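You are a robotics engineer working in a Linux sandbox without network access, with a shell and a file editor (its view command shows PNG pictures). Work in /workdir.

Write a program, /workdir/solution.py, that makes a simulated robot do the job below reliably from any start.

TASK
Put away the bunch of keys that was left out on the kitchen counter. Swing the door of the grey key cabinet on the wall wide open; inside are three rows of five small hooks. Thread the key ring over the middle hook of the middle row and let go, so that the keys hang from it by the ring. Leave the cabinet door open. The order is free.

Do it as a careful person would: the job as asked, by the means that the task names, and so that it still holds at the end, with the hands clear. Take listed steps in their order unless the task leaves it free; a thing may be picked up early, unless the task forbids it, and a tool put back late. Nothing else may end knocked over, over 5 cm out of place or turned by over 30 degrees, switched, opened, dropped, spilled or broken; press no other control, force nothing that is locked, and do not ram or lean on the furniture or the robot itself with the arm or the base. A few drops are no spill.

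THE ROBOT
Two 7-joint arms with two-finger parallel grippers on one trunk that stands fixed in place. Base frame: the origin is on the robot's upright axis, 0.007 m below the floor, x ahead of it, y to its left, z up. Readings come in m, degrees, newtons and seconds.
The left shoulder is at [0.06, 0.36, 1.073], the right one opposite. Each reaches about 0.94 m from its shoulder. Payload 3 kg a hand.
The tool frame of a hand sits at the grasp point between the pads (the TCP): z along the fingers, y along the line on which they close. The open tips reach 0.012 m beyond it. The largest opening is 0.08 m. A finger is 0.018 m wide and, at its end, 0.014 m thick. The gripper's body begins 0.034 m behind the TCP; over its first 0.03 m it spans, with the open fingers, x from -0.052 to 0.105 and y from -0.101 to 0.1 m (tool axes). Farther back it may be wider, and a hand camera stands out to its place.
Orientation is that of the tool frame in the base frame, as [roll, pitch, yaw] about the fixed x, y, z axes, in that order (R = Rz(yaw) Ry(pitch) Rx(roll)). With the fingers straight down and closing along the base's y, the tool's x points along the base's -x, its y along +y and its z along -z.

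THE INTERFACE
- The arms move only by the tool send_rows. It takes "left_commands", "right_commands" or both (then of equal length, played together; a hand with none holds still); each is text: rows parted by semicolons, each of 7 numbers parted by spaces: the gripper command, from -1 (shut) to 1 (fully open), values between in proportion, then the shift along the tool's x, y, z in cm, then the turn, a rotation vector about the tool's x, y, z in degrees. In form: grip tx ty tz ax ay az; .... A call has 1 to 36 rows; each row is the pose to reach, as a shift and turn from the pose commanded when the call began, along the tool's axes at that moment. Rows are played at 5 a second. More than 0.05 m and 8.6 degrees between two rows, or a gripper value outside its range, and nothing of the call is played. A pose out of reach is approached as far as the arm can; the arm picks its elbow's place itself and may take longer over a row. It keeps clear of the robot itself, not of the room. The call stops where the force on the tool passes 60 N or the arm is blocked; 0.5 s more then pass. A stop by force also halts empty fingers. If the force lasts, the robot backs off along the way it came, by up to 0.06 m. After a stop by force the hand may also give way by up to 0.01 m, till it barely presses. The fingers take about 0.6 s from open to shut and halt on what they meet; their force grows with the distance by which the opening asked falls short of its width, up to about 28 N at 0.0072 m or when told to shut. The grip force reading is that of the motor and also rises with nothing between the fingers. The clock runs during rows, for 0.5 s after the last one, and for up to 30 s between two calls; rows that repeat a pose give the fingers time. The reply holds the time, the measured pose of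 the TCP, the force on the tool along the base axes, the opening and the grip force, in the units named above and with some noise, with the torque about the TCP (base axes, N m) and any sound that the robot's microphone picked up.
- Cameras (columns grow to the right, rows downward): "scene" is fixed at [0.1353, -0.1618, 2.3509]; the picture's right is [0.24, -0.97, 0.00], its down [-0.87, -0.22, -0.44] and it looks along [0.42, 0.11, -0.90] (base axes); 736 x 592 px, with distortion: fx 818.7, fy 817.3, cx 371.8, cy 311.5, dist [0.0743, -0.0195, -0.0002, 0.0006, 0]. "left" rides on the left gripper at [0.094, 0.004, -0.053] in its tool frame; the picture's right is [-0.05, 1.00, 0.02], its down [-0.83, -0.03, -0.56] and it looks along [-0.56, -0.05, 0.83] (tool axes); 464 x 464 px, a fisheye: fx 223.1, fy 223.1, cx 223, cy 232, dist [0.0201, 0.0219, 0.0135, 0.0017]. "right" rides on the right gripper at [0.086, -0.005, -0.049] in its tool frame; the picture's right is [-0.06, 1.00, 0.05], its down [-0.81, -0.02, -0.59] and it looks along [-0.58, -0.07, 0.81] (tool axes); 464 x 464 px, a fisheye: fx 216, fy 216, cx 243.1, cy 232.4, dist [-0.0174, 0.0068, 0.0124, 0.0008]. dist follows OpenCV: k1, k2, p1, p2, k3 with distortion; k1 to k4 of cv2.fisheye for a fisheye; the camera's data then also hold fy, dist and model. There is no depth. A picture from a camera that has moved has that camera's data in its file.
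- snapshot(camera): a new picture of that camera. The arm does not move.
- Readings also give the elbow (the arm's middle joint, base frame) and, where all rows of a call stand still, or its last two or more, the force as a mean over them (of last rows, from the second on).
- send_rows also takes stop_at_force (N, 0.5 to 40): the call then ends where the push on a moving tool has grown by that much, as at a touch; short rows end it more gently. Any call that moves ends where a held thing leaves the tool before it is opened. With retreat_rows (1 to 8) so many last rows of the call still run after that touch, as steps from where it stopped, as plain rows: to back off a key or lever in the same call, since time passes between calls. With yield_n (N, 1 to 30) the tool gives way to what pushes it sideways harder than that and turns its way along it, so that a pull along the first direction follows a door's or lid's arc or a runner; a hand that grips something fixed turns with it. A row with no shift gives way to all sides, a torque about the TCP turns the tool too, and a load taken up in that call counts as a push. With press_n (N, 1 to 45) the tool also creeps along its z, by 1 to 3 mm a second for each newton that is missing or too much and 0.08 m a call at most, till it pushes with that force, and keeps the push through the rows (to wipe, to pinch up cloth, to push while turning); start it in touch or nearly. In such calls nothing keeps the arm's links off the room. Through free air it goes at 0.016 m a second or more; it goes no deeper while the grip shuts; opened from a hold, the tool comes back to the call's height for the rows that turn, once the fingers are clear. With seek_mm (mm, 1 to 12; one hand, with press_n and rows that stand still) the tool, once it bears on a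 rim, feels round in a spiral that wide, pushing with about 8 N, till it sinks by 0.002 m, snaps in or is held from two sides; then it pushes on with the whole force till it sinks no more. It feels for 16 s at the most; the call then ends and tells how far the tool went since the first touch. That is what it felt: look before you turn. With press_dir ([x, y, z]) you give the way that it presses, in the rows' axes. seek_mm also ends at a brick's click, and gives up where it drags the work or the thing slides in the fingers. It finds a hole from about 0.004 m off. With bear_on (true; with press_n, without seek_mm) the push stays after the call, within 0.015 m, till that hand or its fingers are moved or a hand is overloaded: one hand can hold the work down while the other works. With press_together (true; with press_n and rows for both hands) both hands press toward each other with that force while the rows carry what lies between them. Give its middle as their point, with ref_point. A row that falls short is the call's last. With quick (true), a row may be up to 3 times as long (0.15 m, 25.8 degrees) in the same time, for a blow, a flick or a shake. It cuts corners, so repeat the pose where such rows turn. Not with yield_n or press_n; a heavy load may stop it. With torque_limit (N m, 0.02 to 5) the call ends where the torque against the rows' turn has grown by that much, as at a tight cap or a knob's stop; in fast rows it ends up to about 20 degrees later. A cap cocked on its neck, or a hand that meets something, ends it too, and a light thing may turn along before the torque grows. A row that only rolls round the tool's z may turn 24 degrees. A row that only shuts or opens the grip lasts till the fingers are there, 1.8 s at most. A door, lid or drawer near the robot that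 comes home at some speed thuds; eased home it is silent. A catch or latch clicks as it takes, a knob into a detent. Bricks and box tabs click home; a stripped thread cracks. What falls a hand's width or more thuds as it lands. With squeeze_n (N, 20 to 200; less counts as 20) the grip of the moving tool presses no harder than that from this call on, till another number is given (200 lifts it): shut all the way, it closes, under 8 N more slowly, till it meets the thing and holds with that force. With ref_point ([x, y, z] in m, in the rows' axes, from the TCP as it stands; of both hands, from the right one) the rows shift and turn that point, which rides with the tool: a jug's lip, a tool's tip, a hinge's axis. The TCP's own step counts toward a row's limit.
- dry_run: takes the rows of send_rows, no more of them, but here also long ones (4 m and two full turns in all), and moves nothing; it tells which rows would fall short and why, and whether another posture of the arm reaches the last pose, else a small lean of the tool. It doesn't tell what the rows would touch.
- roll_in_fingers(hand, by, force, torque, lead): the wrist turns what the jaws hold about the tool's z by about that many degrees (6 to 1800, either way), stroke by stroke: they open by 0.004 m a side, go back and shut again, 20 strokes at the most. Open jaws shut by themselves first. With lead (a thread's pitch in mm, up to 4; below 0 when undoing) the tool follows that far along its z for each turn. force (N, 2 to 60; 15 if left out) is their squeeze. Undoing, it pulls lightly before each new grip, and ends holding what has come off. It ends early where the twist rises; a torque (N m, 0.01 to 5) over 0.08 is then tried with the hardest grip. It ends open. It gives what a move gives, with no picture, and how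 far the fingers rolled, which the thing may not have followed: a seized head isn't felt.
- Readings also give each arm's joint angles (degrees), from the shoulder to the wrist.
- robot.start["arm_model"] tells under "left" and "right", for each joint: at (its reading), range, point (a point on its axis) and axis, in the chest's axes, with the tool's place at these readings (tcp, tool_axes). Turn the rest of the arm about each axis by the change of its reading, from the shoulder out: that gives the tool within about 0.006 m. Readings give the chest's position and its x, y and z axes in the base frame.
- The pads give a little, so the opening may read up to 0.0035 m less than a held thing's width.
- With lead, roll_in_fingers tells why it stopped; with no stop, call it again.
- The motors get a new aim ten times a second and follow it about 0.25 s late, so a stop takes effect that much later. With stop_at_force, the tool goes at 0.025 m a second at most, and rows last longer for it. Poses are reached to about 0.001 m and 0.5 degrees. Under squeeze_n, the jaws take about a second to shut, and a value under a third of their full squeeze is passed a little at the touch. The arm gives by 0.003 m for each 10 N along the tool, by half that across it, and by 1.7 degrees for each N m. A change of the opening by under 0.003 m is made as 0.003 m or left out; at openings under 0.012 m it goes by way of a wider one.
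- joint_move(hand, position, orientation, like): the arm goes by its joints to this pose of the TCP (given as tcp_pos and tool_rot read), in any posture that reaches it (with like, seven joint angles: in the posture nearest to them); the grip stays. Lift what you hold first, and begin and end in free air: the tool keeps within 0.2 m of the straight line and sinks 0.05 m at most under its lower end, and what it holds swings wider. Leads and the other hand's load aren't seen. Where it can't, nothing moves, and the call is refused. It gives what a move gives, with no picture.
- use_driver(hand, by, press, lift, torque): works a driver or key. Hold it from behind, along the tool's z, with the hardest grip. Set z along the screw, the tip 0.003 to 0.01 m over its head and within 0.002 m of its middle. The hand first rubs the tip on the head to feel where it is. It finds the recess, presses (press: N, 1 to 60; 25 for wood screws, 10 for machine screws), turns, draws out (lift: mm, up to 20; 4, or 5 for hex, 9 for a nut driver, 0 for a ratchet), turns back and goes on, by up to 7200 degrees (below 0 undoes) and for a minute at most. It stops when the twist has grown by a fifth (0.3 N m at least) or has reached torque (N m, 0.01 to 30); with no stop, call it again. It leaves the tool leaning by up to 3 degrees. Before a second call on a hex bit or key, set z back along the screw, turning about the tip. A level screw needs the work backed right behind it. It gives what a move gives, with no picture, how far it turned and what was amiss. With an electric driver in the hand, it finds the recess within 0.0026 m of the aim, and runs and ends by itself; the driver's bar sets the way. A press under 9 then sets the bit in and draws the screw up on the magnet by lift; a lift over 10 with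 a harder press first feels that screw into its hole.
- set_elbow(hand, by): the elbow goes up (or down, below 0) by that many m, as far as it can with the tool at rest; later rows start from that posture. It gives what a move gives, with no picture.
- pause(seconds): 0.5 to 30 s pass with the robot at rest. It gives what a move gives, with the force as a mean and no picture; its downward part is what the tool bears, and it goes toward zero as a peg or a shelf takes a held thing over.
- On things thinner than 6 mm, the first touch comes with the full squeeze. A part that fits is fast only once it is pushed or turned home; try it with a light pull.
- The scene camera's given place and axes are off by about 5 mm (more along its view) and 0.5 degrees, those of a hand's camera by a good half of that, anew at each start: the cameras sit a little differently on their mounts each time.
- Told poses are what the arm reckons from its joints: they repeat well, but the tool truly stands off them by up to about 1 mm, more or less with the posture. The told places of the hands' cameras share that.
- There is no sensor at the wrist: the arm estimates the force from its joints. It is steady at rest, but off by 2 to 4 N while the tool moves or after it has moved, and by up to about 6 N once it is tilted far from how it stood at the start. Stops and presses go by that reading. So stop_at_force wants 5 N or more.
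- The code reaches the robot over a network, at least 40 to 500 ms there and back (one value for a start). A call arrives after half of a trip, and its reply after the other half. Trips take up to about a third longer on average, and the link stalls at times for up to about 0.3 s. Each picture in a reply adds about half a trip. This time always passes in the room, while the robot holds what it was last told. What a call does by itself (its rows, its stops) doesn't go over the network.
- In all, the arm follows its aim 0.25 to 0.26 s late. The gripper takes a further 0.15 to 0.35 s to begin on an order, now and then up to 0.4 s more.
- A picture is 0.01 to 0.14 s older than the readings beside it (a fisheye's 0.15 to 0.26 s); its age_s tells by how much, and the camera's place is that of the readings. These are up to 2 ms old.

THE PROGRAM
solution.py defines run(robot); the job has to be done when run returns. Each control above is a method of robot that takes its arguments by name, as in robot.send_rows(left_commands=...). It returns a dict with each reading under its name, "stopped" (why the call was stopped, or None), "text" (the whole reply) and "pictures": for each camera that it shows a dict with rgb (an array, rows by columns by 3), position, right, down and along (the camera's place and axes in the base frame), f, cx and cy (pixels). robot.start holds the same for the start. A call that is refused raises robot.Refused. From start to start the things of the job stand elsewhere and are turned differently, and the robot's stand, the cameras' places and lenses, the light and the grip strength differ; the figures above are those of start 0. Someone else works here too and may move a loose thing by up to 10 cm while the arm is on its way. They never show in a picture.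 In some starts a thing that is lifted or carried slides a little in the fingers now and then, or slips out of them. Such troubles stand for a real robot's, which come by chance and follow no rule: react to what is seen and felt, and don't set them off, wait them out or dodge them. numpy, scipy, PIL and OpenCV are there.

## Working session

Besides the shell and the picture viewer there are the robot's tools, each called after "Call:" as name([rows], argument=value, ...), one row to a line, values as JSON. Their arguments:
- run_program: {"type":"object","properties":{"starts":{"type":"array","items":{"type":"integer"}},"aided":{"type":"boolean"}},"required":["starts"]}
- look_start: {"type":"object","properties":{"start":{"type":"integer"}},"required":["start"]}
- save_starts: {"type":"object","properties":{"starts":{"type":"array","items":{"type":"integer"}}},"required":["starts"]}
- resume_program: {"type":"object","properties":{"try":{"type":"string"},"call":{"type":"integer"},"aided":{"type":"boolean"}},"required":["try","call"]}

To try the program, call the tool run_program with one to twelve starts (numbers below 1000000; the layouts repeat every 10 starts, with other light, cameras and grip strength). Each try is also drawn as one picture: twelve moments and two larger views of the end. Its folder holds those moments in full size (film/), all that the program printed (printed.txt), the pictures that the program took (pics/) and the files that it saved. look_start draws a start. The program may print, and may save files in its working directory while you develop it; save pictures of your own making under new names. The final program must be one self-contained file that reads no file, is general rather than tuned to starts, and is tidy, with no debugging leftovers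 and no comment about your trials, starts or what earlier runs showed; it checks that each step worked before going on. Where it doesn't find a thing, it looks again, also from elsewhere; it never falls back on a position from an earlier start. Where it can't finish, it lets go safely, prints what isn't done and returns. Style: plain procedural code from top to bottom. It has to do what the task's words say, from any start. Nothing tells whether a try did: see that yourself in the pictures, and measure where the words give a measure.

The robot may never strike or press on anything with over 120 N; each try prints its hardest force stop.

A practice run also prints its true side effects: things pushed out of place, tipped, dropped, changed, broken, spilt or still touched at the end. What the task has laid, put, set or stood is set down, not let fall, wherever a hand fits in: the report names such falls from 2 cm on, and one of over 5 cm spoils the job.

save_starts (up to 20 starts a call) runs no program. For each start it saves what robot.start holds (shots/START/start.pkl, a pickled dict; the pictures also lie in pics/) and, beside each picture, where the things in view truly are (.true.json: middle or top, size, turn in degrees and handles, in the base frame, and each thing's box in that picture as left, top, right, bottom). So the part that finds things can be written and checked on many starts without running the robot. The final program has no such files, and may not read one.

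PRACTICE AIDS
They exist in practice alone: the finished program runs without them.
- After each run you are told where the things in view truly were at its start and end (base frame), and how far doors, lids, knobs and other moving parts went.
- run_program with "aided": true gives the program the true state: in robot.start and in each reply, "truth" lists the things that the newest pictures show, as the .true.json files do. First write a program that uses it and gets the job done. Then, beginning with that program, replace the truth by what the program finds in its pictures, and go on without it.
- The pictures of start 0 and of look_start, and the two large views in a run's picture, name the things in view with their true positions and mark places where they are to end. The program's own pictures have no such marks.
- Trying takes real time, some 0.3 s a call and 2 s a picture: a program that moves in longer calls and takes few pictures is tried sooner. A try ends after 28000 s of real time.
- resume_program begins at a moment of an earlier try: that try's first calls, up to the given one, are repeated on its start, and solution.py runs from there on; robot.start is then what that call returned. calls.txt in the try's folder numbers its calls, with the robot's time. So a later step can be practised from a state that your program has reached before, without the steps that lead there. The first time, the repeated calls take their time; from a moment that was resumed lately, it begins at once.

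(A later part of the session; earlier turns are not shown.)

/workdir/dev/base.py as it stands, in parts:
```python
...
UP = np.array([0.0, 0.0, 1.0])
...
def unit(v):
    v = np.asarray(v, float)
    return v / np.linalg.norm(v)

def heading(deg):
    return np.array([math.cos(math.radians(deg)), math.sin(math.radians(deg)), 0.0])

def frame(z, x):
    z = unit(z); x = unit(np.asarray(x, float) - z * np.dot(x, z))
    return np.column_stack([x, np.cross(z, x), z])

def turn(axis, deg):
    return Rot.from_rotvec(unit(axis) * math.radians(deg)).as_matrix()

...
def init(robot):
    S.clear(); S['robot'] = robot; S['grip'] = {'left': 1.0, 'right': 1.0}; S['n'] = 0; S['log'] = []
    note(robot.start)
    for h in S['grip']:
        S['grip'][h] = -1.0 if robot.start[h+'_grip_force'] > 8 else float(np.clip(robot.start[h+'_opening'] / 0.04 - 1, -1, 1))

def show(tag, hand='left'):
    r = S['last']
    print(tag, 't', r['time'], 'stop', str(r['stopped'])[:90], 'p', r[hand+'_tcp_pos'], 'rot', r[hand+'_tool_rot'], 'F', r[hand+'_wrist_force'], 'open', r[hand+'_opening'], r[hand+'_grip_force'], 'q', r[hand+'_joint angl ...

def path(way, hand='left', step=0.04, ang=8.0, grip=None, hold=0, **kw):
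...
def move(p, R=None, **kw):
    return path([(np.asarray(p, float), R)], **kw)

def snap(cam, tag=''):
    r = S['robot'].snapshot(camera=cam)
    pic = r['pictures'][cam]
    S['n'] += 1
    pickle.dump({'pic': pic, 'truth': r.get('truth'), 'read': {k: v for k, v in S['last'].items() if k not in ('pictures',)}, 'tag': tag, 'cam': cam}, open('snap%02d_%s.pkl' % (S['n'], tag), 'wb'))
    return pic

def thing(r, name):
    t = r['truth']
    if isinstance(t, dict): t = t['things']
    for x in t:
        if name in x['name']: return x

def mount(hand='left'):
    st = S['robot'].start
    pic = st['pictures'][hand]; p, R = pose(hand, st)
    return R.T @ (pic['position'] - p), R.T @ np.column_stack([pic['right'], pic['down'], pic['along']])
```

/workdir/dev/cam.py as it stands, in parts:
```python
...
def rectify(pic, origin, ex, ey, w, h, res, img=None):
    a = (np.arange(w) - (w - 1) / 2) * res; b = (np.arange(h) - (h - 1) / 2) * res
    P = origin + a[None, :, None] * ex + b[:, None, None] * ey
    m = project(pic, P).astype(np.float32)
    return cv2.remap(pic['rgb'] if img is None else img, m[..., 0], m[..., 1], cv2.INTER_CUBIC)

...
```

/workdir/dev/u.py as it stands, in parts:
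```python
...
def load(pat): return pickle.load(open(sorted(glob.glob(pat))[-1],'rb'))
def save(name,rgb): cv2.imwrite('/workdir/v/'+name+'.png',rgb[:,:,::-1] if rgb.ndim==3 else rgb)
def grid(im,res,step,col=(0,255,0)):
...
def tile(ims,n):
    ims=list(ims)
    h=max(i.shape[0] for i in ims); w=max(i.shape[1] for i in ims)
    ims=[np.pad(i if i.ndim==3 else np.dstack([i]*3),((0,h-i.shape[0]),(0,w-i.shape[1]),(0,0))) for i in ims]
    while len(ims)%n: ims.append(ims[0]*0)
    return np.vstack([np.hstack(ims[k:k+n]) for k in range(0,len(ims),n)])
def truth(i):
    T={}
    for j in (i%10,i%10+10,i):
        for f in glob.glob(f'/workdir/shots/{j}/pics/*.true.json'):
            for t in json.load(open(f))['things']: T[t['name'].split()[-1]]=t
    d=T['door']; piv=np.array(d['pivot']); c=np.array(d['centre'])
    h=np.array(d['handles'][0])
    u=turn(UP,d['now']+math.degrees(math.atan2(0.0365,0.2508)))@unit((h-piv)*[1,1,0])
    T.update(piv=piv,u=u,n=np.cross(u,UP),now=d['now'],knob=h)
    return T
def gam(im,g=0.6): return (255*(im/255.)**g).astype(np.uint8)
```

Call:
run_program(starts=[1,2,8], aided=true)

```text
start 1: the program crashed; ended at 50 s after 35 calls; force stops 0; side effects: the hand isn't clear of house keys; picture: runs/004_start1/film.png
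truly, at the start (base frame, m): key cabinet door middle [0.707, -0.155, 1.297], turned to 0.0 degrees (shut 0.0, open 105.0); bunch of keys middle [0.669, 0.251, 0.935], turned 150.0 degrees
truly, at the end (base frame, m): key cabinet door middle [0.718, 0.075, 1.297], turned to 100.1 degrees (shut 0.0, open 105.0); bunch of keys middle [0.748, -0.188, 1.275], turned 38.0 degrees; middle third key hook top [0.742, -0.189, 1.306], turned -136.0 degrees; microwave time dial middle [0.961, 0.116, 1.064], turned to -0.0 degrees (shut 0.0, open 330.0)
truly, parts that move: key cabinet door turns from 0 (shut) to 105 (open) degrees: 0 at the start, 0 to 100.1 on the way, 100.1 at the end; microwave door turns from 0 (shut) to 100 (open) degrees: 0 at the start, 0 to 0 on the way, 0 at the end; microwave time dial turns from 0 (shut) to 330 (open) degrees: -0 at the start, -0 to -0 on the way, -0 at the end; microwave stop button slides from 0 (shut) to 2 (open) mm: -0 at the start, -0 to -0 on the way, -0 at the end; microwave turntable turns from 0 (shut) to 90 (open) degrees: 0 at the start, 0 to 0 on the way, 0 at the end; microwave start button slides from 0 (shut) to 2 (open) mm: -0 at the start, -0 to -0 on the way, -0 at the end; right counter cupboard door turns from 0 (shut) to 94 (open) degrees: 0 at the start, 0 to 0 on the way, 0 at the end
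4, -18.0]
mid t 31.6 stop None p [0.5442, 0.2003, 1.1975] rot [179.7, 30.1, 136.9] F [0.7, 0.1, -0.3] open 0.0494 28.8 q [9.1, -23.6, 5.5, 133.4, 22.6, 45.1, -40.9]
mid2 t 33.4 stop None p [0.431, 0.0329, 1.2979] rot [-179.8, 44.9, 137.4] F [2.3, 1.9, -1.0] open 0.0494 28.8 q [15.4, -36.3, 21.2, 134.5, 27.0, 36.8, -20.2]
mid3 t 34.7 stop None p [0.365, -0.0821, 1.2971] rot [179.9, 60.1, 137.4] F [2.8, 1.8, 0.3] open 0.0494 29.4 q [13.9, -35.2, 39.8, 137.4, 28.8, 12.4, -6.7]
in t 36.5 stop None p [0.5037, -0.2122, 1.2985] rot [179.6, 59.9, 136.7] F [0.8, 1.2, -0.3] open 0.0494 29.0 q [-61.5, -14.9, 109.4, 103.9, 11.3, 11.8, 3.7]
push t 43.4 stop None p [0.6317, 0.0251, 1.2972] rot [-179.7, 60.0, 137.4] F [1.6, 0.7, -0.4] open 0.0494 29.1 q [-5.7, -6.2, 36.5, 113.4, 47.8, 16.9, -49.4]
v1 t 44.7 stop None p [0.5799, -0.0384, 1.307] rot [-179.7, 60.0, 137.5] F [2.8, 2.2, -0.8] open 0.0494 29.3 q [-5.7, -9.1, 43.4, 115.7, 37.2, 13.1, -33.7]
v2 t 46.1 stop None p [0.6683, -0.1209, 1.3079] rot [179.2, 60.1, 136.6] F [1.7, 0.7, -1.2] open 0.0494 29.1 q [4.5, 18.3, 38.0, 90.2, -16.5, 15.4, 5.2]
v3 t 47.6 stop None p [0.6769, -0.1696, 1.2761] rot [-179.8, 59.9, 157.3] F [1.3, 1.3, -1.2] open 0.0494 29.2 q [32.3, 23.9, 11.1, 78.3, -47.5, 26.3, 50.5]
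v4 t 48.8 stop None p [0.712, -0.1602, 1.3381] rot [179.9, 59.9, 137.0] F [1.2, 1.0, -1.2] open 0.0494 28.8 q [15.4, 31.9, 33.3, 65.3, -21.4, 27.5, 5.2]
STOP t 50.1 stop stopped in row 2 (left hand): the held thing left the tool; the commanded pose is now the  p [0.7199, -0.1675, 1.2864] rot [179.8, 60.1, 136.9] F [2.1, 1.1, -0.2] open 0.0394 0.0 q [16.1, 33.5, 31.0, 70.1, -23.2, 20.8, 7.2]
Traceback (most recent call last):
  File "solution.py", line 135, in run
    move(hook + n * 0.03 - UP * 0.02, R); show('v5'); snap('left', 'v5'); snap('scene', 'v5s')
    ~~~~^^^^^^^^^^^^^^^^^^^^^^^^^^^^^^^^
  File "solution.py", line 64, in move
    return path([(np.asarray(p, float), R)], **kw)
  File "solution.py", line 58, in path
    if 'stop_at_force' not in kw: show('STOP', hand); raise RuntimeError(r['stopped'])
                                                      ^^^^^^^^^^^^^^^^^^^^^^^^^^^^^^^^
RuntimeError: stopped in row 2 (left hand): the held thing left the tool; the commanded pose is now the measured one

start 2: the program crashed; ended at 75 s after 40 calls; force stops 1, the hardest at 60 N; side effects: house keys is still touched; picture: runs/004_start2/film.png
truly, at the start (base frame, m): key cabinet door middle [0.714, -0.059, 1.301], turned to 14.3 degrees (shut 0.0, open 105.0); bunch of keys middle [0.737, 0.274, 0.938], turned -38.0 degrees; middle third key hook top [0.775, -0.119, 1.31], turned -133.0 degrees
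truly, at the end (base frame, m): key cabinet door middle [0.742, 0.144, 1.301], turned to 100.2 degrees (shut 0.0, open 105.0); bunch of keys middle [0.436, 0.238, 1.297], turned 146.0 degrees; middle third key hook top [0.775, -0.119, 1.31], turned -133.0 degrees
truly, parts that move: key cabinet door turns from 0 (shut) to 105 (open) degrees: 14.3 at the start, 14.3 to 100.2 on the way, 100.2 at the end; microwave door turns from 0 (shut) to 100 (open) degrees: 0 at the start, 0 to 0 on the way, 0 at the end; microwave time dial turns from 0 (shut) to 330 (open) degrees: -0 at the start, -0 to -0 on the way, -0 at the end; microwave stop button slides from 0 (shut) to 2 (open) mm: -0 at the start, -0 to -0 on the way, -0 at the end; microwave start button slides from 0 (shut) to 2 (open) mm: -0 at the start, -0 to -0 on the way, -0 at the end; microwave turntable turns from 0 (shut) to 90 (open) degrees: 0 at the start, 0 to 0 on the way, 0 at the end; coffee machine switch turns from -7 (shut) to 7 (open) degrees: -7 at the start, -7 to -7 on the way, -7 at the end; right counter cupboard door turns from 0 (shut) to 94 (open) degrees: 0 at the start, 0 to 0 on the way, 0 at the end
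3.1] open 0.0488 42.2 q [49.6, -37.7, -13.4, 137.4, -8.8, 34.4, -89.7]
mid3 t 42.6 stop None p [0.3954, -0.0274, 1.3013] rot [179.5, -59.5, -40.1] F [-3.0, 0.1, -1.5] open 0.0488 42.4 q [59.3, -32.5, -11.1, 139.3, -41.5, 16.7, -139.9]
in t 44.5 stop None p [0.5383, -0.1516, 1.3011] rot [-179.5, -60.2, -41.0] F [-4.2, 1.7, -0.8] open 0.0488 42.6 q [64.8, 1.2, -19.4, 108.7, -21.9, 10.9, -156.0]
push t 51.8 stop None p [0.6575, 0.0901, 1.3007] rot [179.4, -60.0, -40.2] F [-5.6, -0.7, -1.3] open 0.0488 42.0 q [95.2, -18.0, -65.9, 117.3, 3.0, 11.9, -202.0]
v1 t 54.2 stop None p [0.6078, 0.0229, 1.3102] rot [-179.3, -79.9, -41.1] F [-4.1, 1.8, -1.7] open 0.0488 42.0 q [102.7, -14.4, -69.5, 126.6, -11.7, -20.4, -183.6]
v2 t 58.7 stop None p [0.6982, -0.0536, 1.3112] rot [-179.7, -80.3, -41.2] F [-4.5, 0.1, -1.2] open 0.0488 42.6 q [4.8, 18.9, 23.4, 95.0, -49.1, -16.3, -141.9]
v3 t 60.9 stop None p [0.7108, -0.102, 1.2789] rot [-179.3, -79.9, -21.1] F [-4.2, -0.7, -0.5] open 0.0488 42.1 q [82.0, 35.9, -59.0, 93.5, 9.6, -11.2, -158.5]
v4 t 63.6 stop None p [0.7447, -0.0923, 1.2802] rot [179.4, -80.1, -40.0] F [-3.8, 0.9, -2.1] open 0.0484 41.8 q [11.8, 30.6, 21.8, 84.0, -34.8, -13.4, -158.4]
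v5 t 65.6 stop None p [0.7529, -0.0985, 1.2894] rot [179.9, -80.1, -40.5] F [-6.9, 4.3, 0.1] open 0.0484 42.4 q [10.7, 32.9, 24.7, 79.8, -35.8, -10.5, -159.2]
STOP t 74.7 stop stopped in row 6 (right hand): the force on the tool passed its limit at 60 N (the reading p [0.6709, -0.1305, 1.3529] rot [179.9, 60.1, 177.5] F [-2.5, 0.1, 0.7] open 0.08 0.0 q [-4.5, -7.8, 25.1, 107.4, -40.0, 28.5, 51.2]
Traceback (most recent call last):
  File "solution.py", line 141, in run
    move(hook + n * 0.12 + u * 0.11 - R @ c0, R, hand=H); snap(H, 'r1')
    ~~~~^^^^^^^^^^^^^^^^^^^^^^^^^^^^^^^^^^^^^^^^^^^^^^^^
  File "solution.py", line 64, in move
    return path([(np.asarray(p, float), R)], **kw)
  File "solution.py", line 58, in path
    if 'stop_at_force' not in kw: show('STOP', hand); raise RuntimeError(r['stopped'])
                                                      ^^^^^^^^^^^^^^^^^^^^^^^^^^^^^^^^
RuntimeError: stopped in row 6 (right hand): the force on the tool passed its limit at 60 N (the readings are from after the stop); the commanded pose is now the measured one

start 8: the program ran to its end; ended at 52 s after 37 calls; force stops 0; side effects: house keys is still touched; picture: runs/004_start8/film.png
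truly, at the start (base frame, m): key cabinet door middle [0.627, 0.384, 1.307], turned to 18.4 degrees (shut 0.0, open 105.0); bunch of keys middle [0.534, 0.64, 0.945], turned -174.0 degrees; middle third key hook top [0.722, 0.376, 1.316], turned -92.0 degrees
truly, at the end (base frame, m): key cabinet door middle [0.525, 0.552, 1.307], turned to 100.1 degrees (shut 0.0, open 105.0); bunch of keys middle [0.698, 0.376, 1.292], turned 178.0 degrees; middle third key hook top [0.722, 0.376, 1.316], turned -92.0 degrees
truly, parts that move: key cabinet door turns from 0 (shut) to 105 (open) degrees: 18.4 at the start, 18.4 to 100.1 on the way, 100.1 at the end; microwave door turns from 0 (shut) to 100 (open) degrees: 0 at the start, 0 to 0 on the way, 0 at the end; microwave time dial turns from 0 (shut) to 330 (open) degrees: -0 at the start, -0 to -0 on the way, -0 at the end; microwave stop button slides from 0 (shut) to 2 (open) mm: -0 at the start, -0 to -0 on the way, -0 at the end; microwave start button slides from 0 (shut) to 2 (open) mm: -0 at the start, -0 to -0 on the way, -0 at the end; microwave turntable turns from 0 (shut) to 90 (open) degrees: 0 at the start, 0 to 0 on the way, 0 at the end; right counter cupboard door turns from 0 (shut) to 94 (open) degrees: 0 at the start, 0 to 0 on the way, 0 at the end
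343 44.7 q [34.7, -60.1, -39.4, 144.3, 7.5, 49.0, -53.4]
off t 18.6 stop None p [0.4186, 0.4383, 1.2718] rot [-180.0, 54.9, 130.6] F [0.0, 0.2, 0.3] open 0.0798 0.2 q [28.4, -66.3, -40.9, 144.8, 5.4, 56.4, -55.2]
above t 23.5 stop None p [0.5383, 0.6385, 0.9696] rot [-179.8, 0.0, -174.2] F [1.3, -0.6, -0.3] open 0.0678 0.0 q [1.8, 9.7, -32.7, 124.1, 7.3, 48.1, -29.7]
touch t 26.4 stop stopped in row 11 (left hand): the force on the tool changed by as much as was asked; the  p [0.539, 0.6397, 0.9539] rot [-179.8, 0.1, -174.2] F [0.7, -0.8, 0.9] open 0.0678 0.0 q [1.3, 11.5, -32.2, 124.6, 8.7, 46.1, -30.7]
shut t 28.9 stop None p [0.5376, 0.6403, 0.9542] rot [179.9, -0.3, -174.1] F [0.1, -1.5, -1.0] open 0.0489 43.7 q [1.4, 11.4, -32.3, 124.5, 8.2, 46.3, -30.2]
lift t 30.5 stop None p [0.5374, 0.6405, 0.9949] rot [179.9, -0.3, -174.1] F [0.0, -0.1, -2.5] open 0.0489 44.1 q [1.9, 7.2, -32.9, 122.7, 4.8, 51.5, -27.9]
mid t 33.1 stop None p [0.3118, 0.5235, 1.2059] rot [179.8, 30.5, -179.6] F [-0.1, -0.6, -2.5] open 0.0489 43.7 q [-9.7, -71.1, -22.3, 156.9, -11.3, 63.7, -19.8]
mid2 t 34.9 stop None p [0.3447, 0.3257, 1.3079] rot [-179.6, 44.8, -179.6] F [2.1, -0.5, -1.1] open 0.0489 43.7 q [-0.8, -74.7, 5.5, 153.0, 4.1, 56.8, 2.3]
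mid3 t 36.3 stop None p [0.3745, 0.1958, 1.3077] rot [179.6, 59.9, 180.0] F [0.7, -0.1, -0.6] open 0.0489 43.5 q [-0.9, -71.3, 26.5, 155.9, 9.6, 34.5, 17.7]
in t 37.9 stop None p [0.5645, 0.1962, 1.3097] rot [-179.8, 60.4, -179.4] F [1.6, 0.0, -1.4] open 0.0489 44.0 q [-19.2, -35.3, 33.9, 137.5, 4.1, 14.0, 17.3]
push t 44.8 stop None p [0.4966, 0.4564, 1.308] rot [-179.9, 59.8, -179.7] F [0.7, -1.6, -1.0] open 0.0489 43.4 q [0.2, -46.5, -11.5, 149.4, 7.3, 17.6, -17.8]
v1 t 46.2 stop None p [0.5023, 0.3753, 1.3163] rot [-179.9, 59.8, -179.6] F [1.2, 0.0, -1.3] open 0.0489 43.7 q [-3.2, -46.7, 1.5, 149.5, 7.2, 17.4, -6.9]
v2 t 47.5 stop None p [0.6224, 0.3754, 1.3179] rot [179.6, 60.3, 179.9] F [1.2, -1.5, -0.4] open 0.0489 43.7 q [-3.1, -23.4, 1.9, 133.1, 6.7, 10.0, -6.6]
v3 t 49.6 stop None p [0.6619, 0.3455, 1.2867] rot [179.9, 60.0, -159.9] F [1.8, 0.0, 0.4] open 0.0489 44.0 q [-48.3, -22.9, 44.9, 127.2, -18.8, 12.8, 39.3]
v4 t 50.9 stop None p [0.6824, 0.3753, 1.3473] rot [-179.4, 60.2, -178.9] F [0.5, -0.6, -1.1] open 0.0489 44.1 q [-12.4, -13.6, 10.7, 119.0, 10.8, 14.3, -8.7]
v5 t 52.0 stop None p [0.6924, 0.3762, 1.3007] rot [179.3, 60.4, 179.6] F [3.5, -1.4, 6.9] open 0.0493 44.9 q [-11.0, -10.7, 10.2, 123.0, 12.1, 7.3, -11.1]
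```

```bash
cd /workdir; head -14 runs/004_start2/printed.txt | cut -c1-220; cat > /tmp/a.py <<'EOF'
exec(open('/workdir/dev/u.py').read())
ims=[]
for s in (1,2,8):
    for t in ['v1','v2','v3','v4' if s==1 else 'v5']:
        ims.append(gam(load(f'runs/004_start{s}/snap*_{t}.pkl')['pic']['rgb'],.7))
save('a',tile(ims,4))
EOF
python3 /tmp/a.py
```

```text
park t 2.1 stop None p [0.2202, -0.3597, 1.45] rot [179.8, 0.0, -179.9] F [1.2, 1.6, 0.7] open 0.08 0.0 q [24.3, -47.6, -6.5, 97.1, -6.1, 130.1, 15.9]
look t 4.0 stop None p [0.3603, 0.1991, 1.3296] rot [-179.9, 45.1, 165.0] F [-3.3, 0.2, -0.4] open 0.08 0.1 q [14.6, -63.2, 10.6, 145.9, 4.6, 51.9, 7.0]
preknob t 7.6 stop None p [0.5402, 0.0128, 1.305] rot [179.7, 54.9, 124.8] F [-3.5, -0.7, -0.4] open 0.08 0.2 q [51.1, -17.7, -14.4, 123.5, 29.7, 23.8, -41.5]
knob t 12.1 stop None p [0.6111, -0.0875, 1.2654] rot [-179.6, 55.1, 125.5] F [-2.2, -0.3, -0.2] open 0.08 0.0 q [54.3, 4.4, -15.3, 104.8, 40.5, 21.5, -46.5]
knobshut t 14.0 stop None p [0.6094, -0.087, 1.2649] rot [-179.6, 55.2, 125.3] F [-5.6, -0.5, 0.9] open 0.0343 43.0 q [54.3, 4.2, -15.2, 105.2, 40.8, 21.3, -46.9]
pull t 18.6 stop None p [0.5854, 0.066, 1.2648] rot [180.0, 55.0, 88.7] F [0.5, -5.4, 2.2] open 0.0343 42.1 q [43.8, -3.5, -27.0, 106.3, 55.6, 69.5, -92.0]
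off t 21.0 stop None p [0.5862, 0.1266, 1.2651] rot [-179.7, 55.1, 89.8] F [-3.7, -2.2, -0.1] open 0.0796 0.1 q [40.4, -6.3, -29.7, 108.5, 53.8, 73.7, -94.4]
above t 25.9 stop None p [0.7354, 0.2761, 0.9642] rot [179.8, 0.2, 141.8] F [-1.0, 0.8, 0.5] open 0.0679 0.0 q [25.1, 30.6, -21.5, 93.9, 12.6, 57.7, -38.5]
touch t 29.4 stop stopped in row 12 (left hand): the force on the tool changed by as much as was asked; the  p [0.734, 0.277, 0.9473] rot [179.9, 0.1, 141.8] F [-1.2, -0.1, 2.0] open 0.0675 0.0 q [24.8, 31.6, -20.9, 94.8
shut t 32.1 stop None p [0.7343, 0.276, 0.9474] rot [-179.6, -0.2, 141.9] F [-2.5, 1.3, 1.1] open 0.0488 42.3 q [24.5, 31.8, -20.7, 94.2, 13.2, 56.8, -38.8]
lift t 33.9 stop None p [0.7332, 0.2764, 0.9876] rot [179.8, 0.1, 141.9] F [-1.7, -0.1, -0.9] open 0.0488 42.1 q [25.0, 28.5, -21.3, 93.3, 11.4, 60.2, -37.7]
mid t 36.4 stop None p [0.5636, 0.2619, 1.2016] rot [-179.8, 29.9, 139.7] F [-1.4, 0.8, -1.5] open 0.0488 42.4 q [29.5, -24.0, -19.7, 131.9, 10.0, 45.3, -36.3]
mid2 t 39.5 stop None p [0.4557, 0.0902, 1.3003] rot [134.7, -0.3, 49.6] F [-1.1, 1.6, -3.1] open 0.0488 42.2 q [49.6, -37.7, -13.4, 137.4, -8.8, 34.4, -89.7]
mid3 t 42.6 stop None p [0.3954, -0.0274, 1.3013] rot [179.5, -59.5, -40.1] F [-3.0, 0.1, -1.5] open 0.0488 42.4 q [59.3, -32.5, -11.1, 139.3, -41.5, 16.7, -139.9]
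```

View /workdir/v/a.png

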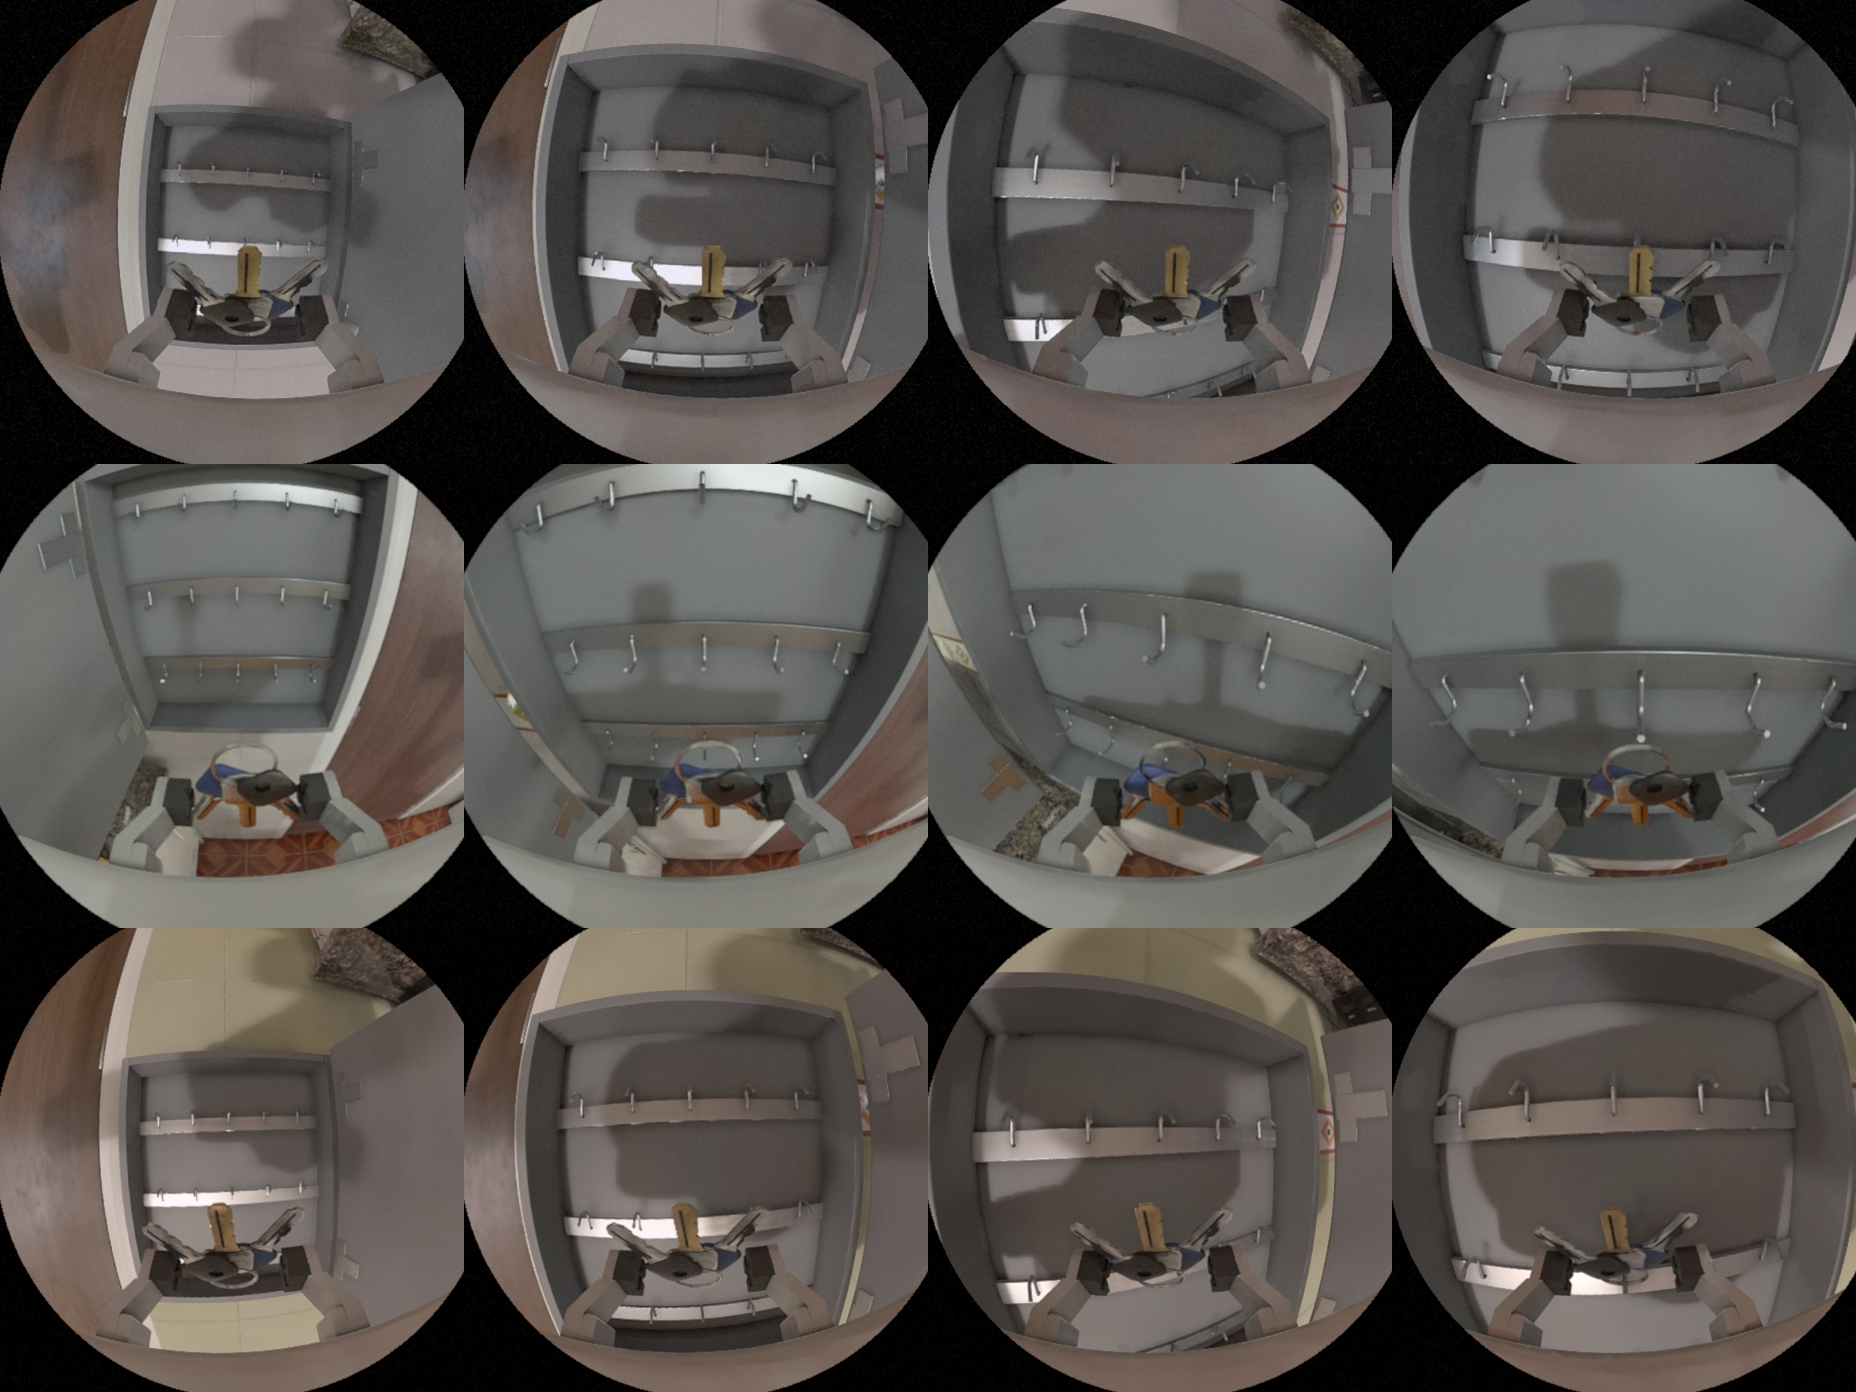

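View /workdir/runs/004_start1/film.png

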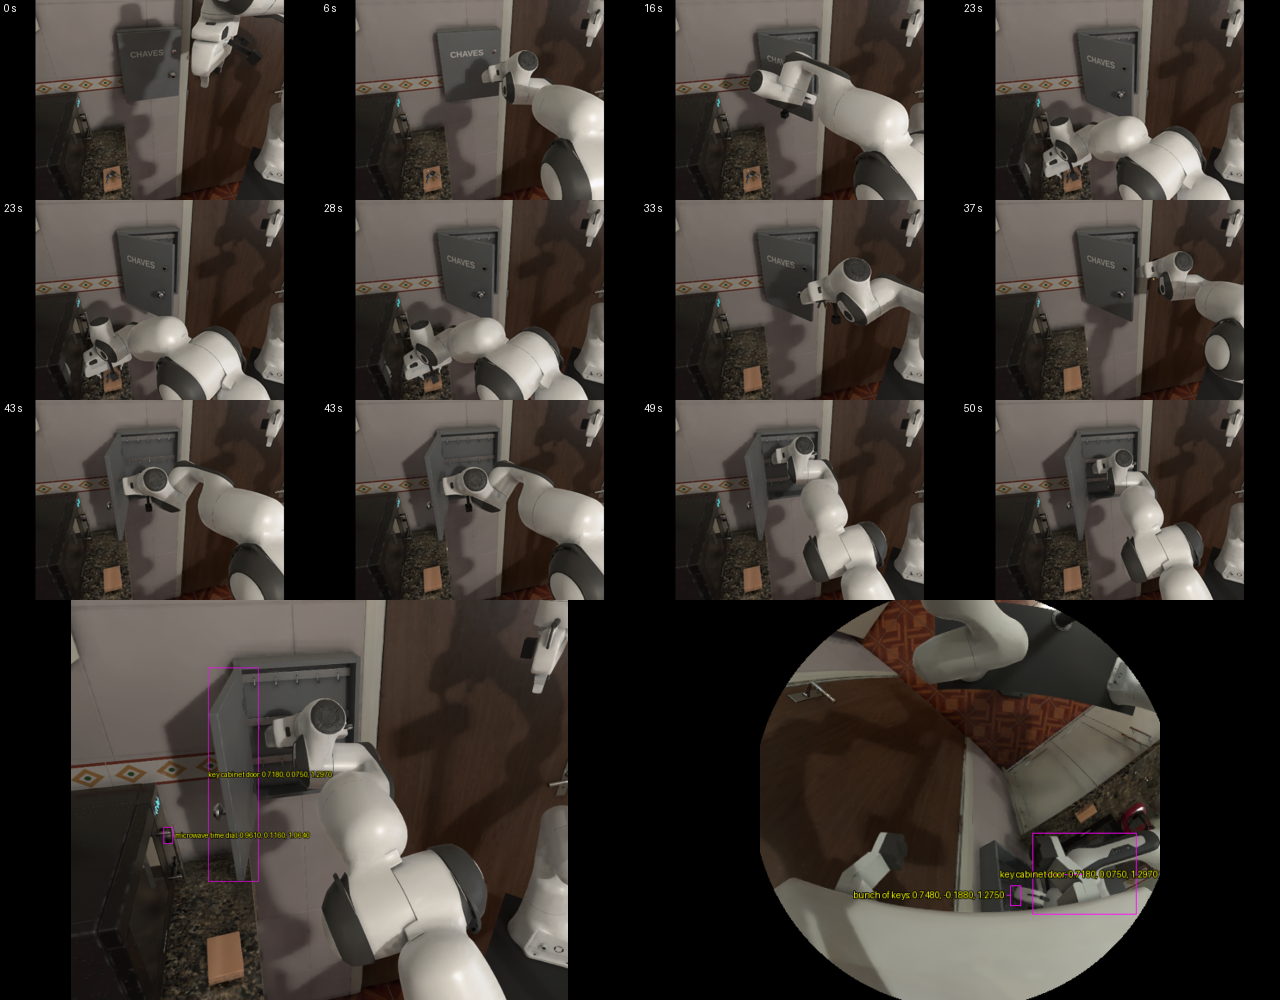

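```bash
cd /workdir; cat > /tmp/a.py <<'EOF'
exec(open('/workdir/dev/u.py').read())
ims=[]
for s,t in ((2,'v1'),(2,'v2'),(8,'v1'),(8,'v2'),(1,'v1'),(1,'v2')):
    T=truth(s); pic=load(f'runs/004_start{s}/snap*_{t}.pkl')['pic']
    ims.append(grid(gam(rectify(pic,T['piv']+T['u']*.1515-T['n']*(0.070 if t=='v2' else 0.006),T['u'],-UP,680,800,0.0005)),0.0005,0.02))
save('a',tile([ims[i] for i in (0,2,4,1,3,5)],3))
EOF
python3 /tmp/a.py
```

```text
(no output)
```

View /workdir/v/a.png

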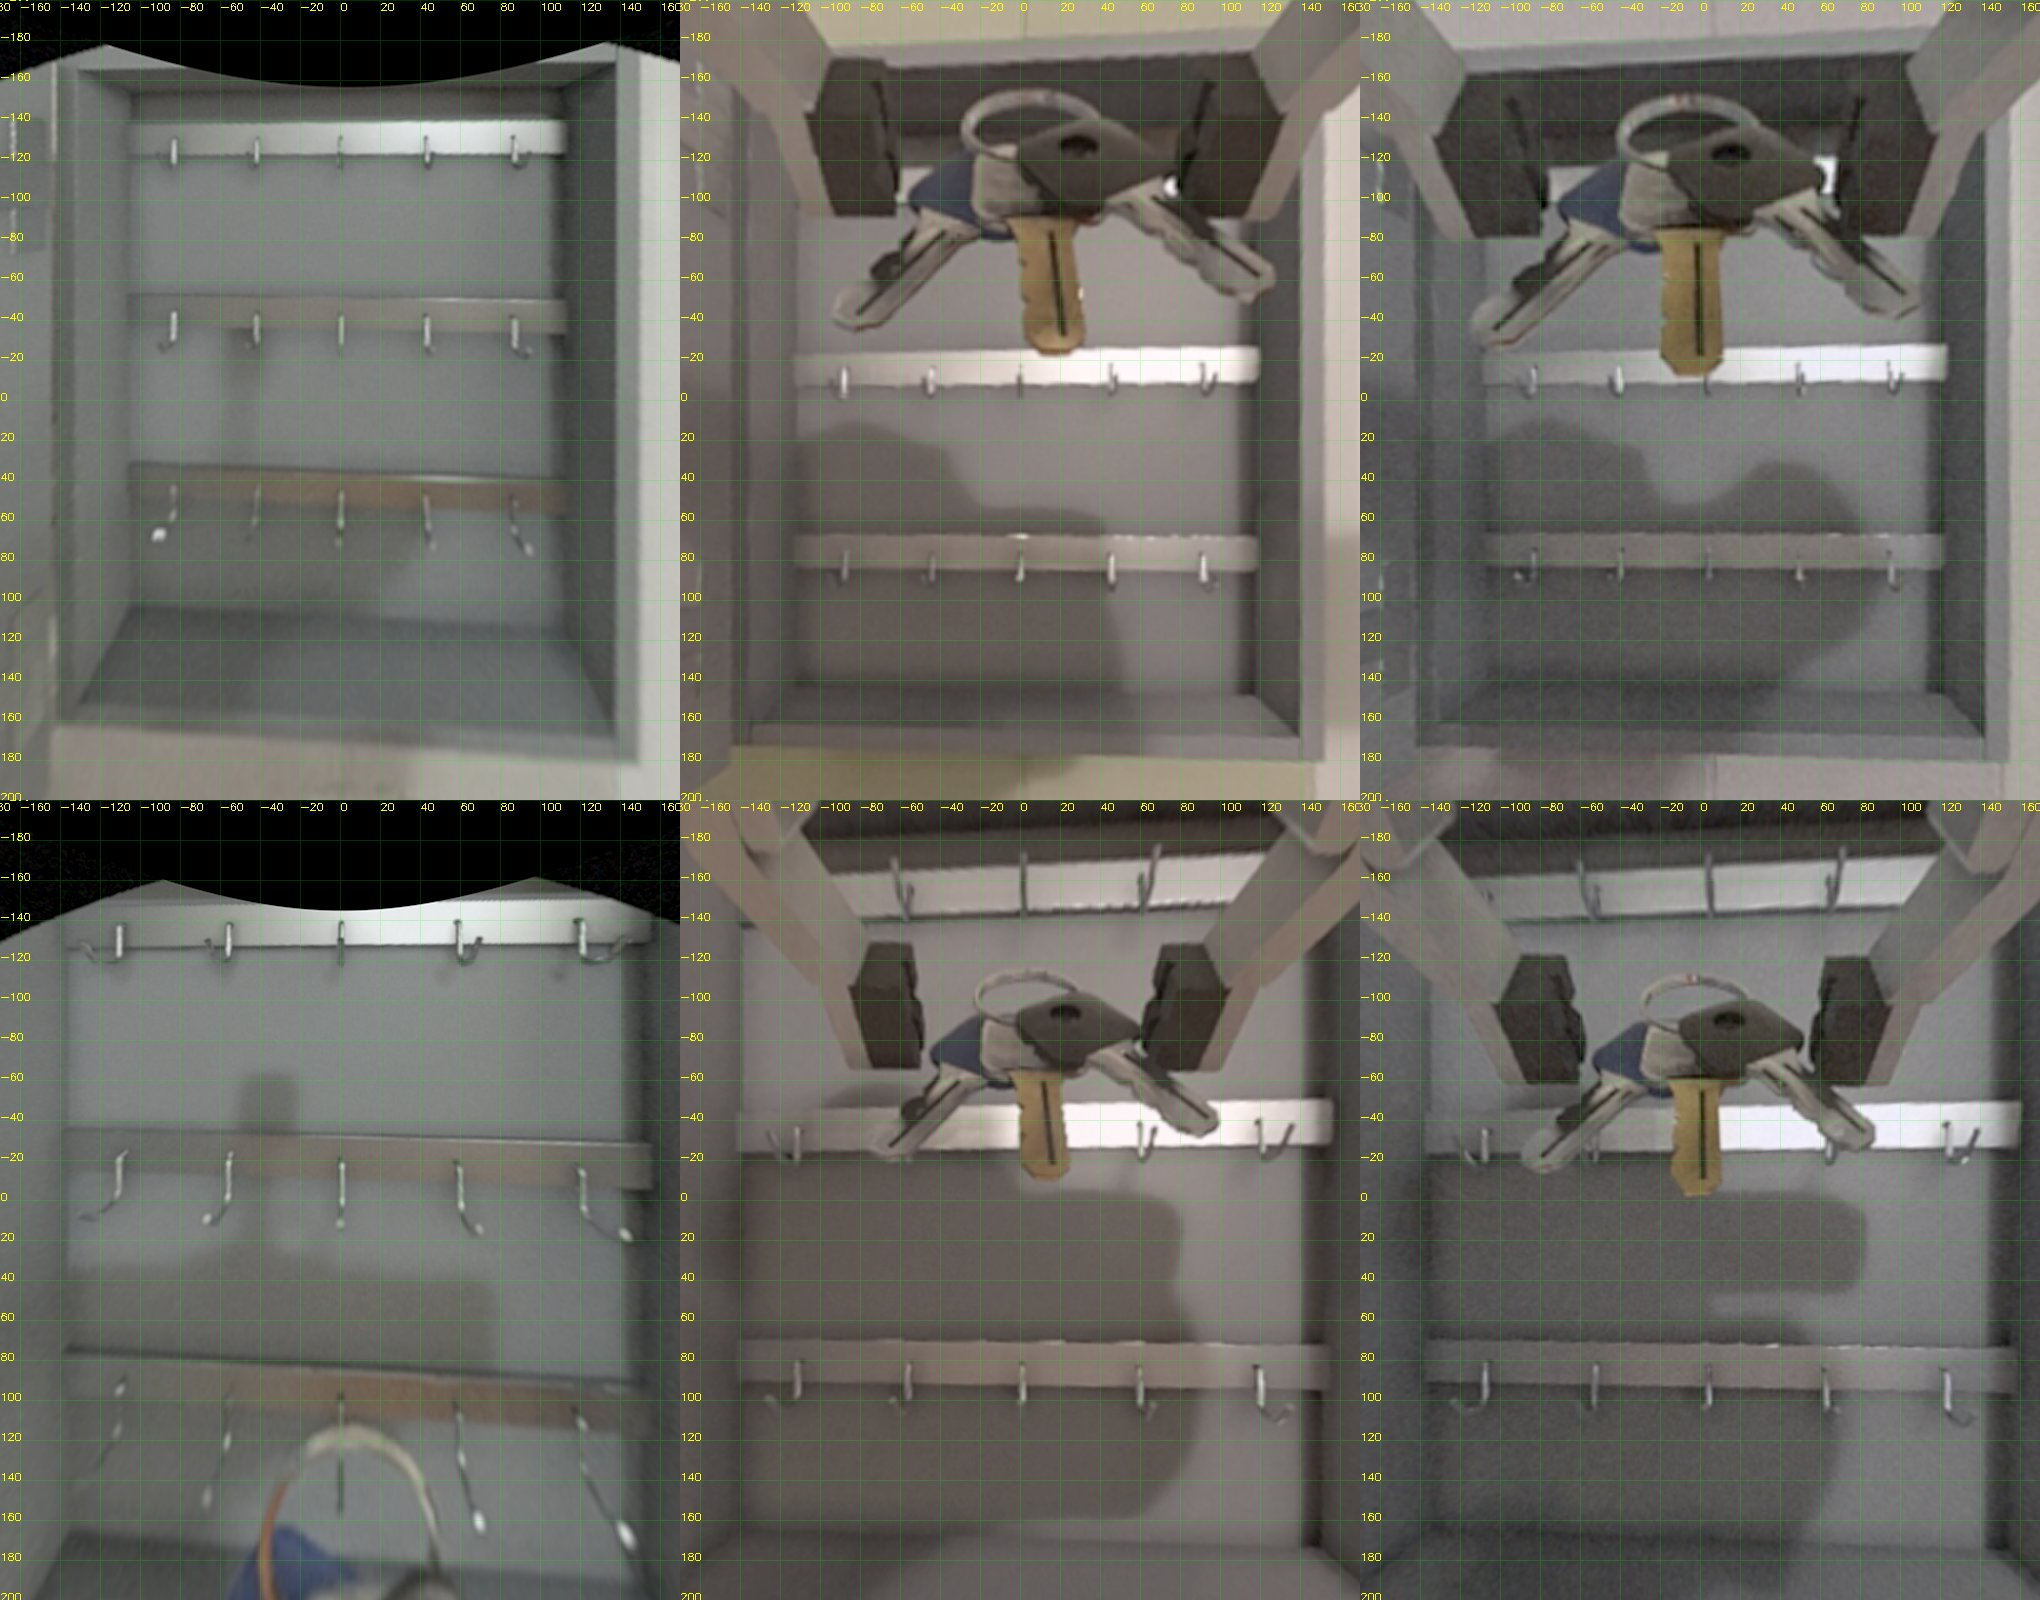

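```bash
cd /workdir; sed -i 's/math.atan2(0.0365,0.2508)/math.atan2(0.026,0.253)/' dev/u.py; cat > dev/e4.py <<'EOF'

def run(robot):
    init(robot)
    keys = thing(robot.start, 'bunch'); door = thing(robot.start, 'door')
    piv = np.array(door['pivot']); knob = np.array(door['handles'][0])
    u = turn(UP, door['now'] + 5.87) @ unit((knob - piv) * [1, 1, 0])
    n = np.cross(u, UP)
    def W(a, b, c): return piv + a * u + b * n + c * UP
    def facing(d, pitch, up=-1): return frame(d * math.cos(math.radians(pitch)) - UP * math.sin(math.radians(pitch)), UP * up + d * up)
    X = np.array([1., 0, 0])
    c0, C = mount()
    def aim(target, R, dist): return move(target - R @ (c0 + C[:, 2] * dist), R, hold=1)
    move([0.22, -0.36, 1.45], frame(-UP, -X), hand='right')
    move([0.36, 0.2, 1.33], facing(heading(-15), 45)); snap('left', 'look')
    k = np.array(keys['centre'])
    move(k + UP * 0.2 + n * 0.08 + u * 0.05, facing(-n, 90)); snap('left', 'k0')
    for i, (yaw, pitch, dist) in enumerate([(0, 90, 0.2), (50, 90, 0.2), (80, 105, 0.16), (30, 118, 0.12), (0, 115, 0.075), (-25, 100, 0.12), (0, 70, 0.14)]):
        aim(k + u * 0.01, facing(turn(UP, yaw) @ -n, pitch), dist); snap('left', 'k%d' % (i + 1))
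    move(k + UP * 0.25 + n * 0.1 + u * 0.05, facing(-n, 70))
    def at(a):
        T = turn(UP, -(a - door['now']))
        nd = turn(UP, -a) @ n
        return piv + T @ (knob - piv), facing(-nd, 35), nd
    p, R, nd = at(door['now'])
    aim(np.array(door['centre']), R, 0.3); snap('left', 'd1')
    move(p + nd * 0.12 + UP * 0.1, R); snap('left', 'd2')
    move(p + nd * 0.06 + UP * 0.04, R, hold=1); snap('left', 'd3')
    for i, g in enumerate((0.5, 0, -0.5, -1)):
        move(p + nd * 0.06 + UP * 0.04, R, grip=g, hold=3); snap('left', 'f%d' % i)
    move(p + nd * 0.03, R, grip=1, hold=3)
    move(p, R, stop_at_force=8); show('knob'); snap('left', 'd4')
    move(p, R, grip=-1, hold=2); show('knobshut')
    path([at(b)[:2] for b in np.linspace(door['now'], 50, 20)[1:]]); show('pull')
    p, R, nd = at(50)
    move(p, R, grip=1, hold=2)
    move(p + nd * 0.06, R)
    R2 = facing(-n, 30)
    path([(W(0.1, 0.36, 0), R2), (W(0.33, 0.30, 0), R2)]); snap('left', 'd5')
    move(W(0.335, 0.10, 0), R2); snap('left', 'd6')
    def ins(a):
        return W(0.26 * math.cos(math.radians(a)) + 0.115, 0.26 * math.sin(math.radians(a)) - 0.08, 0), R2
    path([ins(b) for b in np.linspace(45, 98, 30)]); show('push')
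    hook = W(0.1495, -0.0547, 0.009)
    def cam_at(c, R): return move(c - R @ c0, R, hold=1)
    cam_at(hook + n * 0.32, R2); snap('left', 'h0')
    cam_at(hook + n * 0.2, R2); snap('left', 'h1')
    cam_at(hook + n * 0.13 + u * 0.02, R2); snap('left', 'h2')
    R = facing(-n, 5)
    cam_at(hook + n * 0.1 - UP * 0.1 + u * 0.02, R); snap('left', 'h3'); show('h3')
    cam_at(hook + n * 0.075 - UP * 0.14 + u * 0.02, R); snap('left', 'h4'); show('h4')
    cam_at(hook + n * 0.075 - UP * 0.14 - u * 0.02, R); snap('left', 'h5')
    cam_at(hook + n * 0.12 - UP * 0.14 - u * 0.02, R)
    cam_at(hook + n * 0.12 - UP * 0.03 - u * 0.02, R)
    cam_at(hook + n * 0.075 - UP * 0.03 - u * 0.02, R); snap('left', 'h6'); show('h6')
    cam_at(hook + n * 0.075 - UP * 0.03 + u * 0.02, R); snap('left', 'h7')
    cam_at(hook + n * 0.2, R)
EOF
cat dev/base.py dev/e4.py > solution.py
```

```text
(no output)
```

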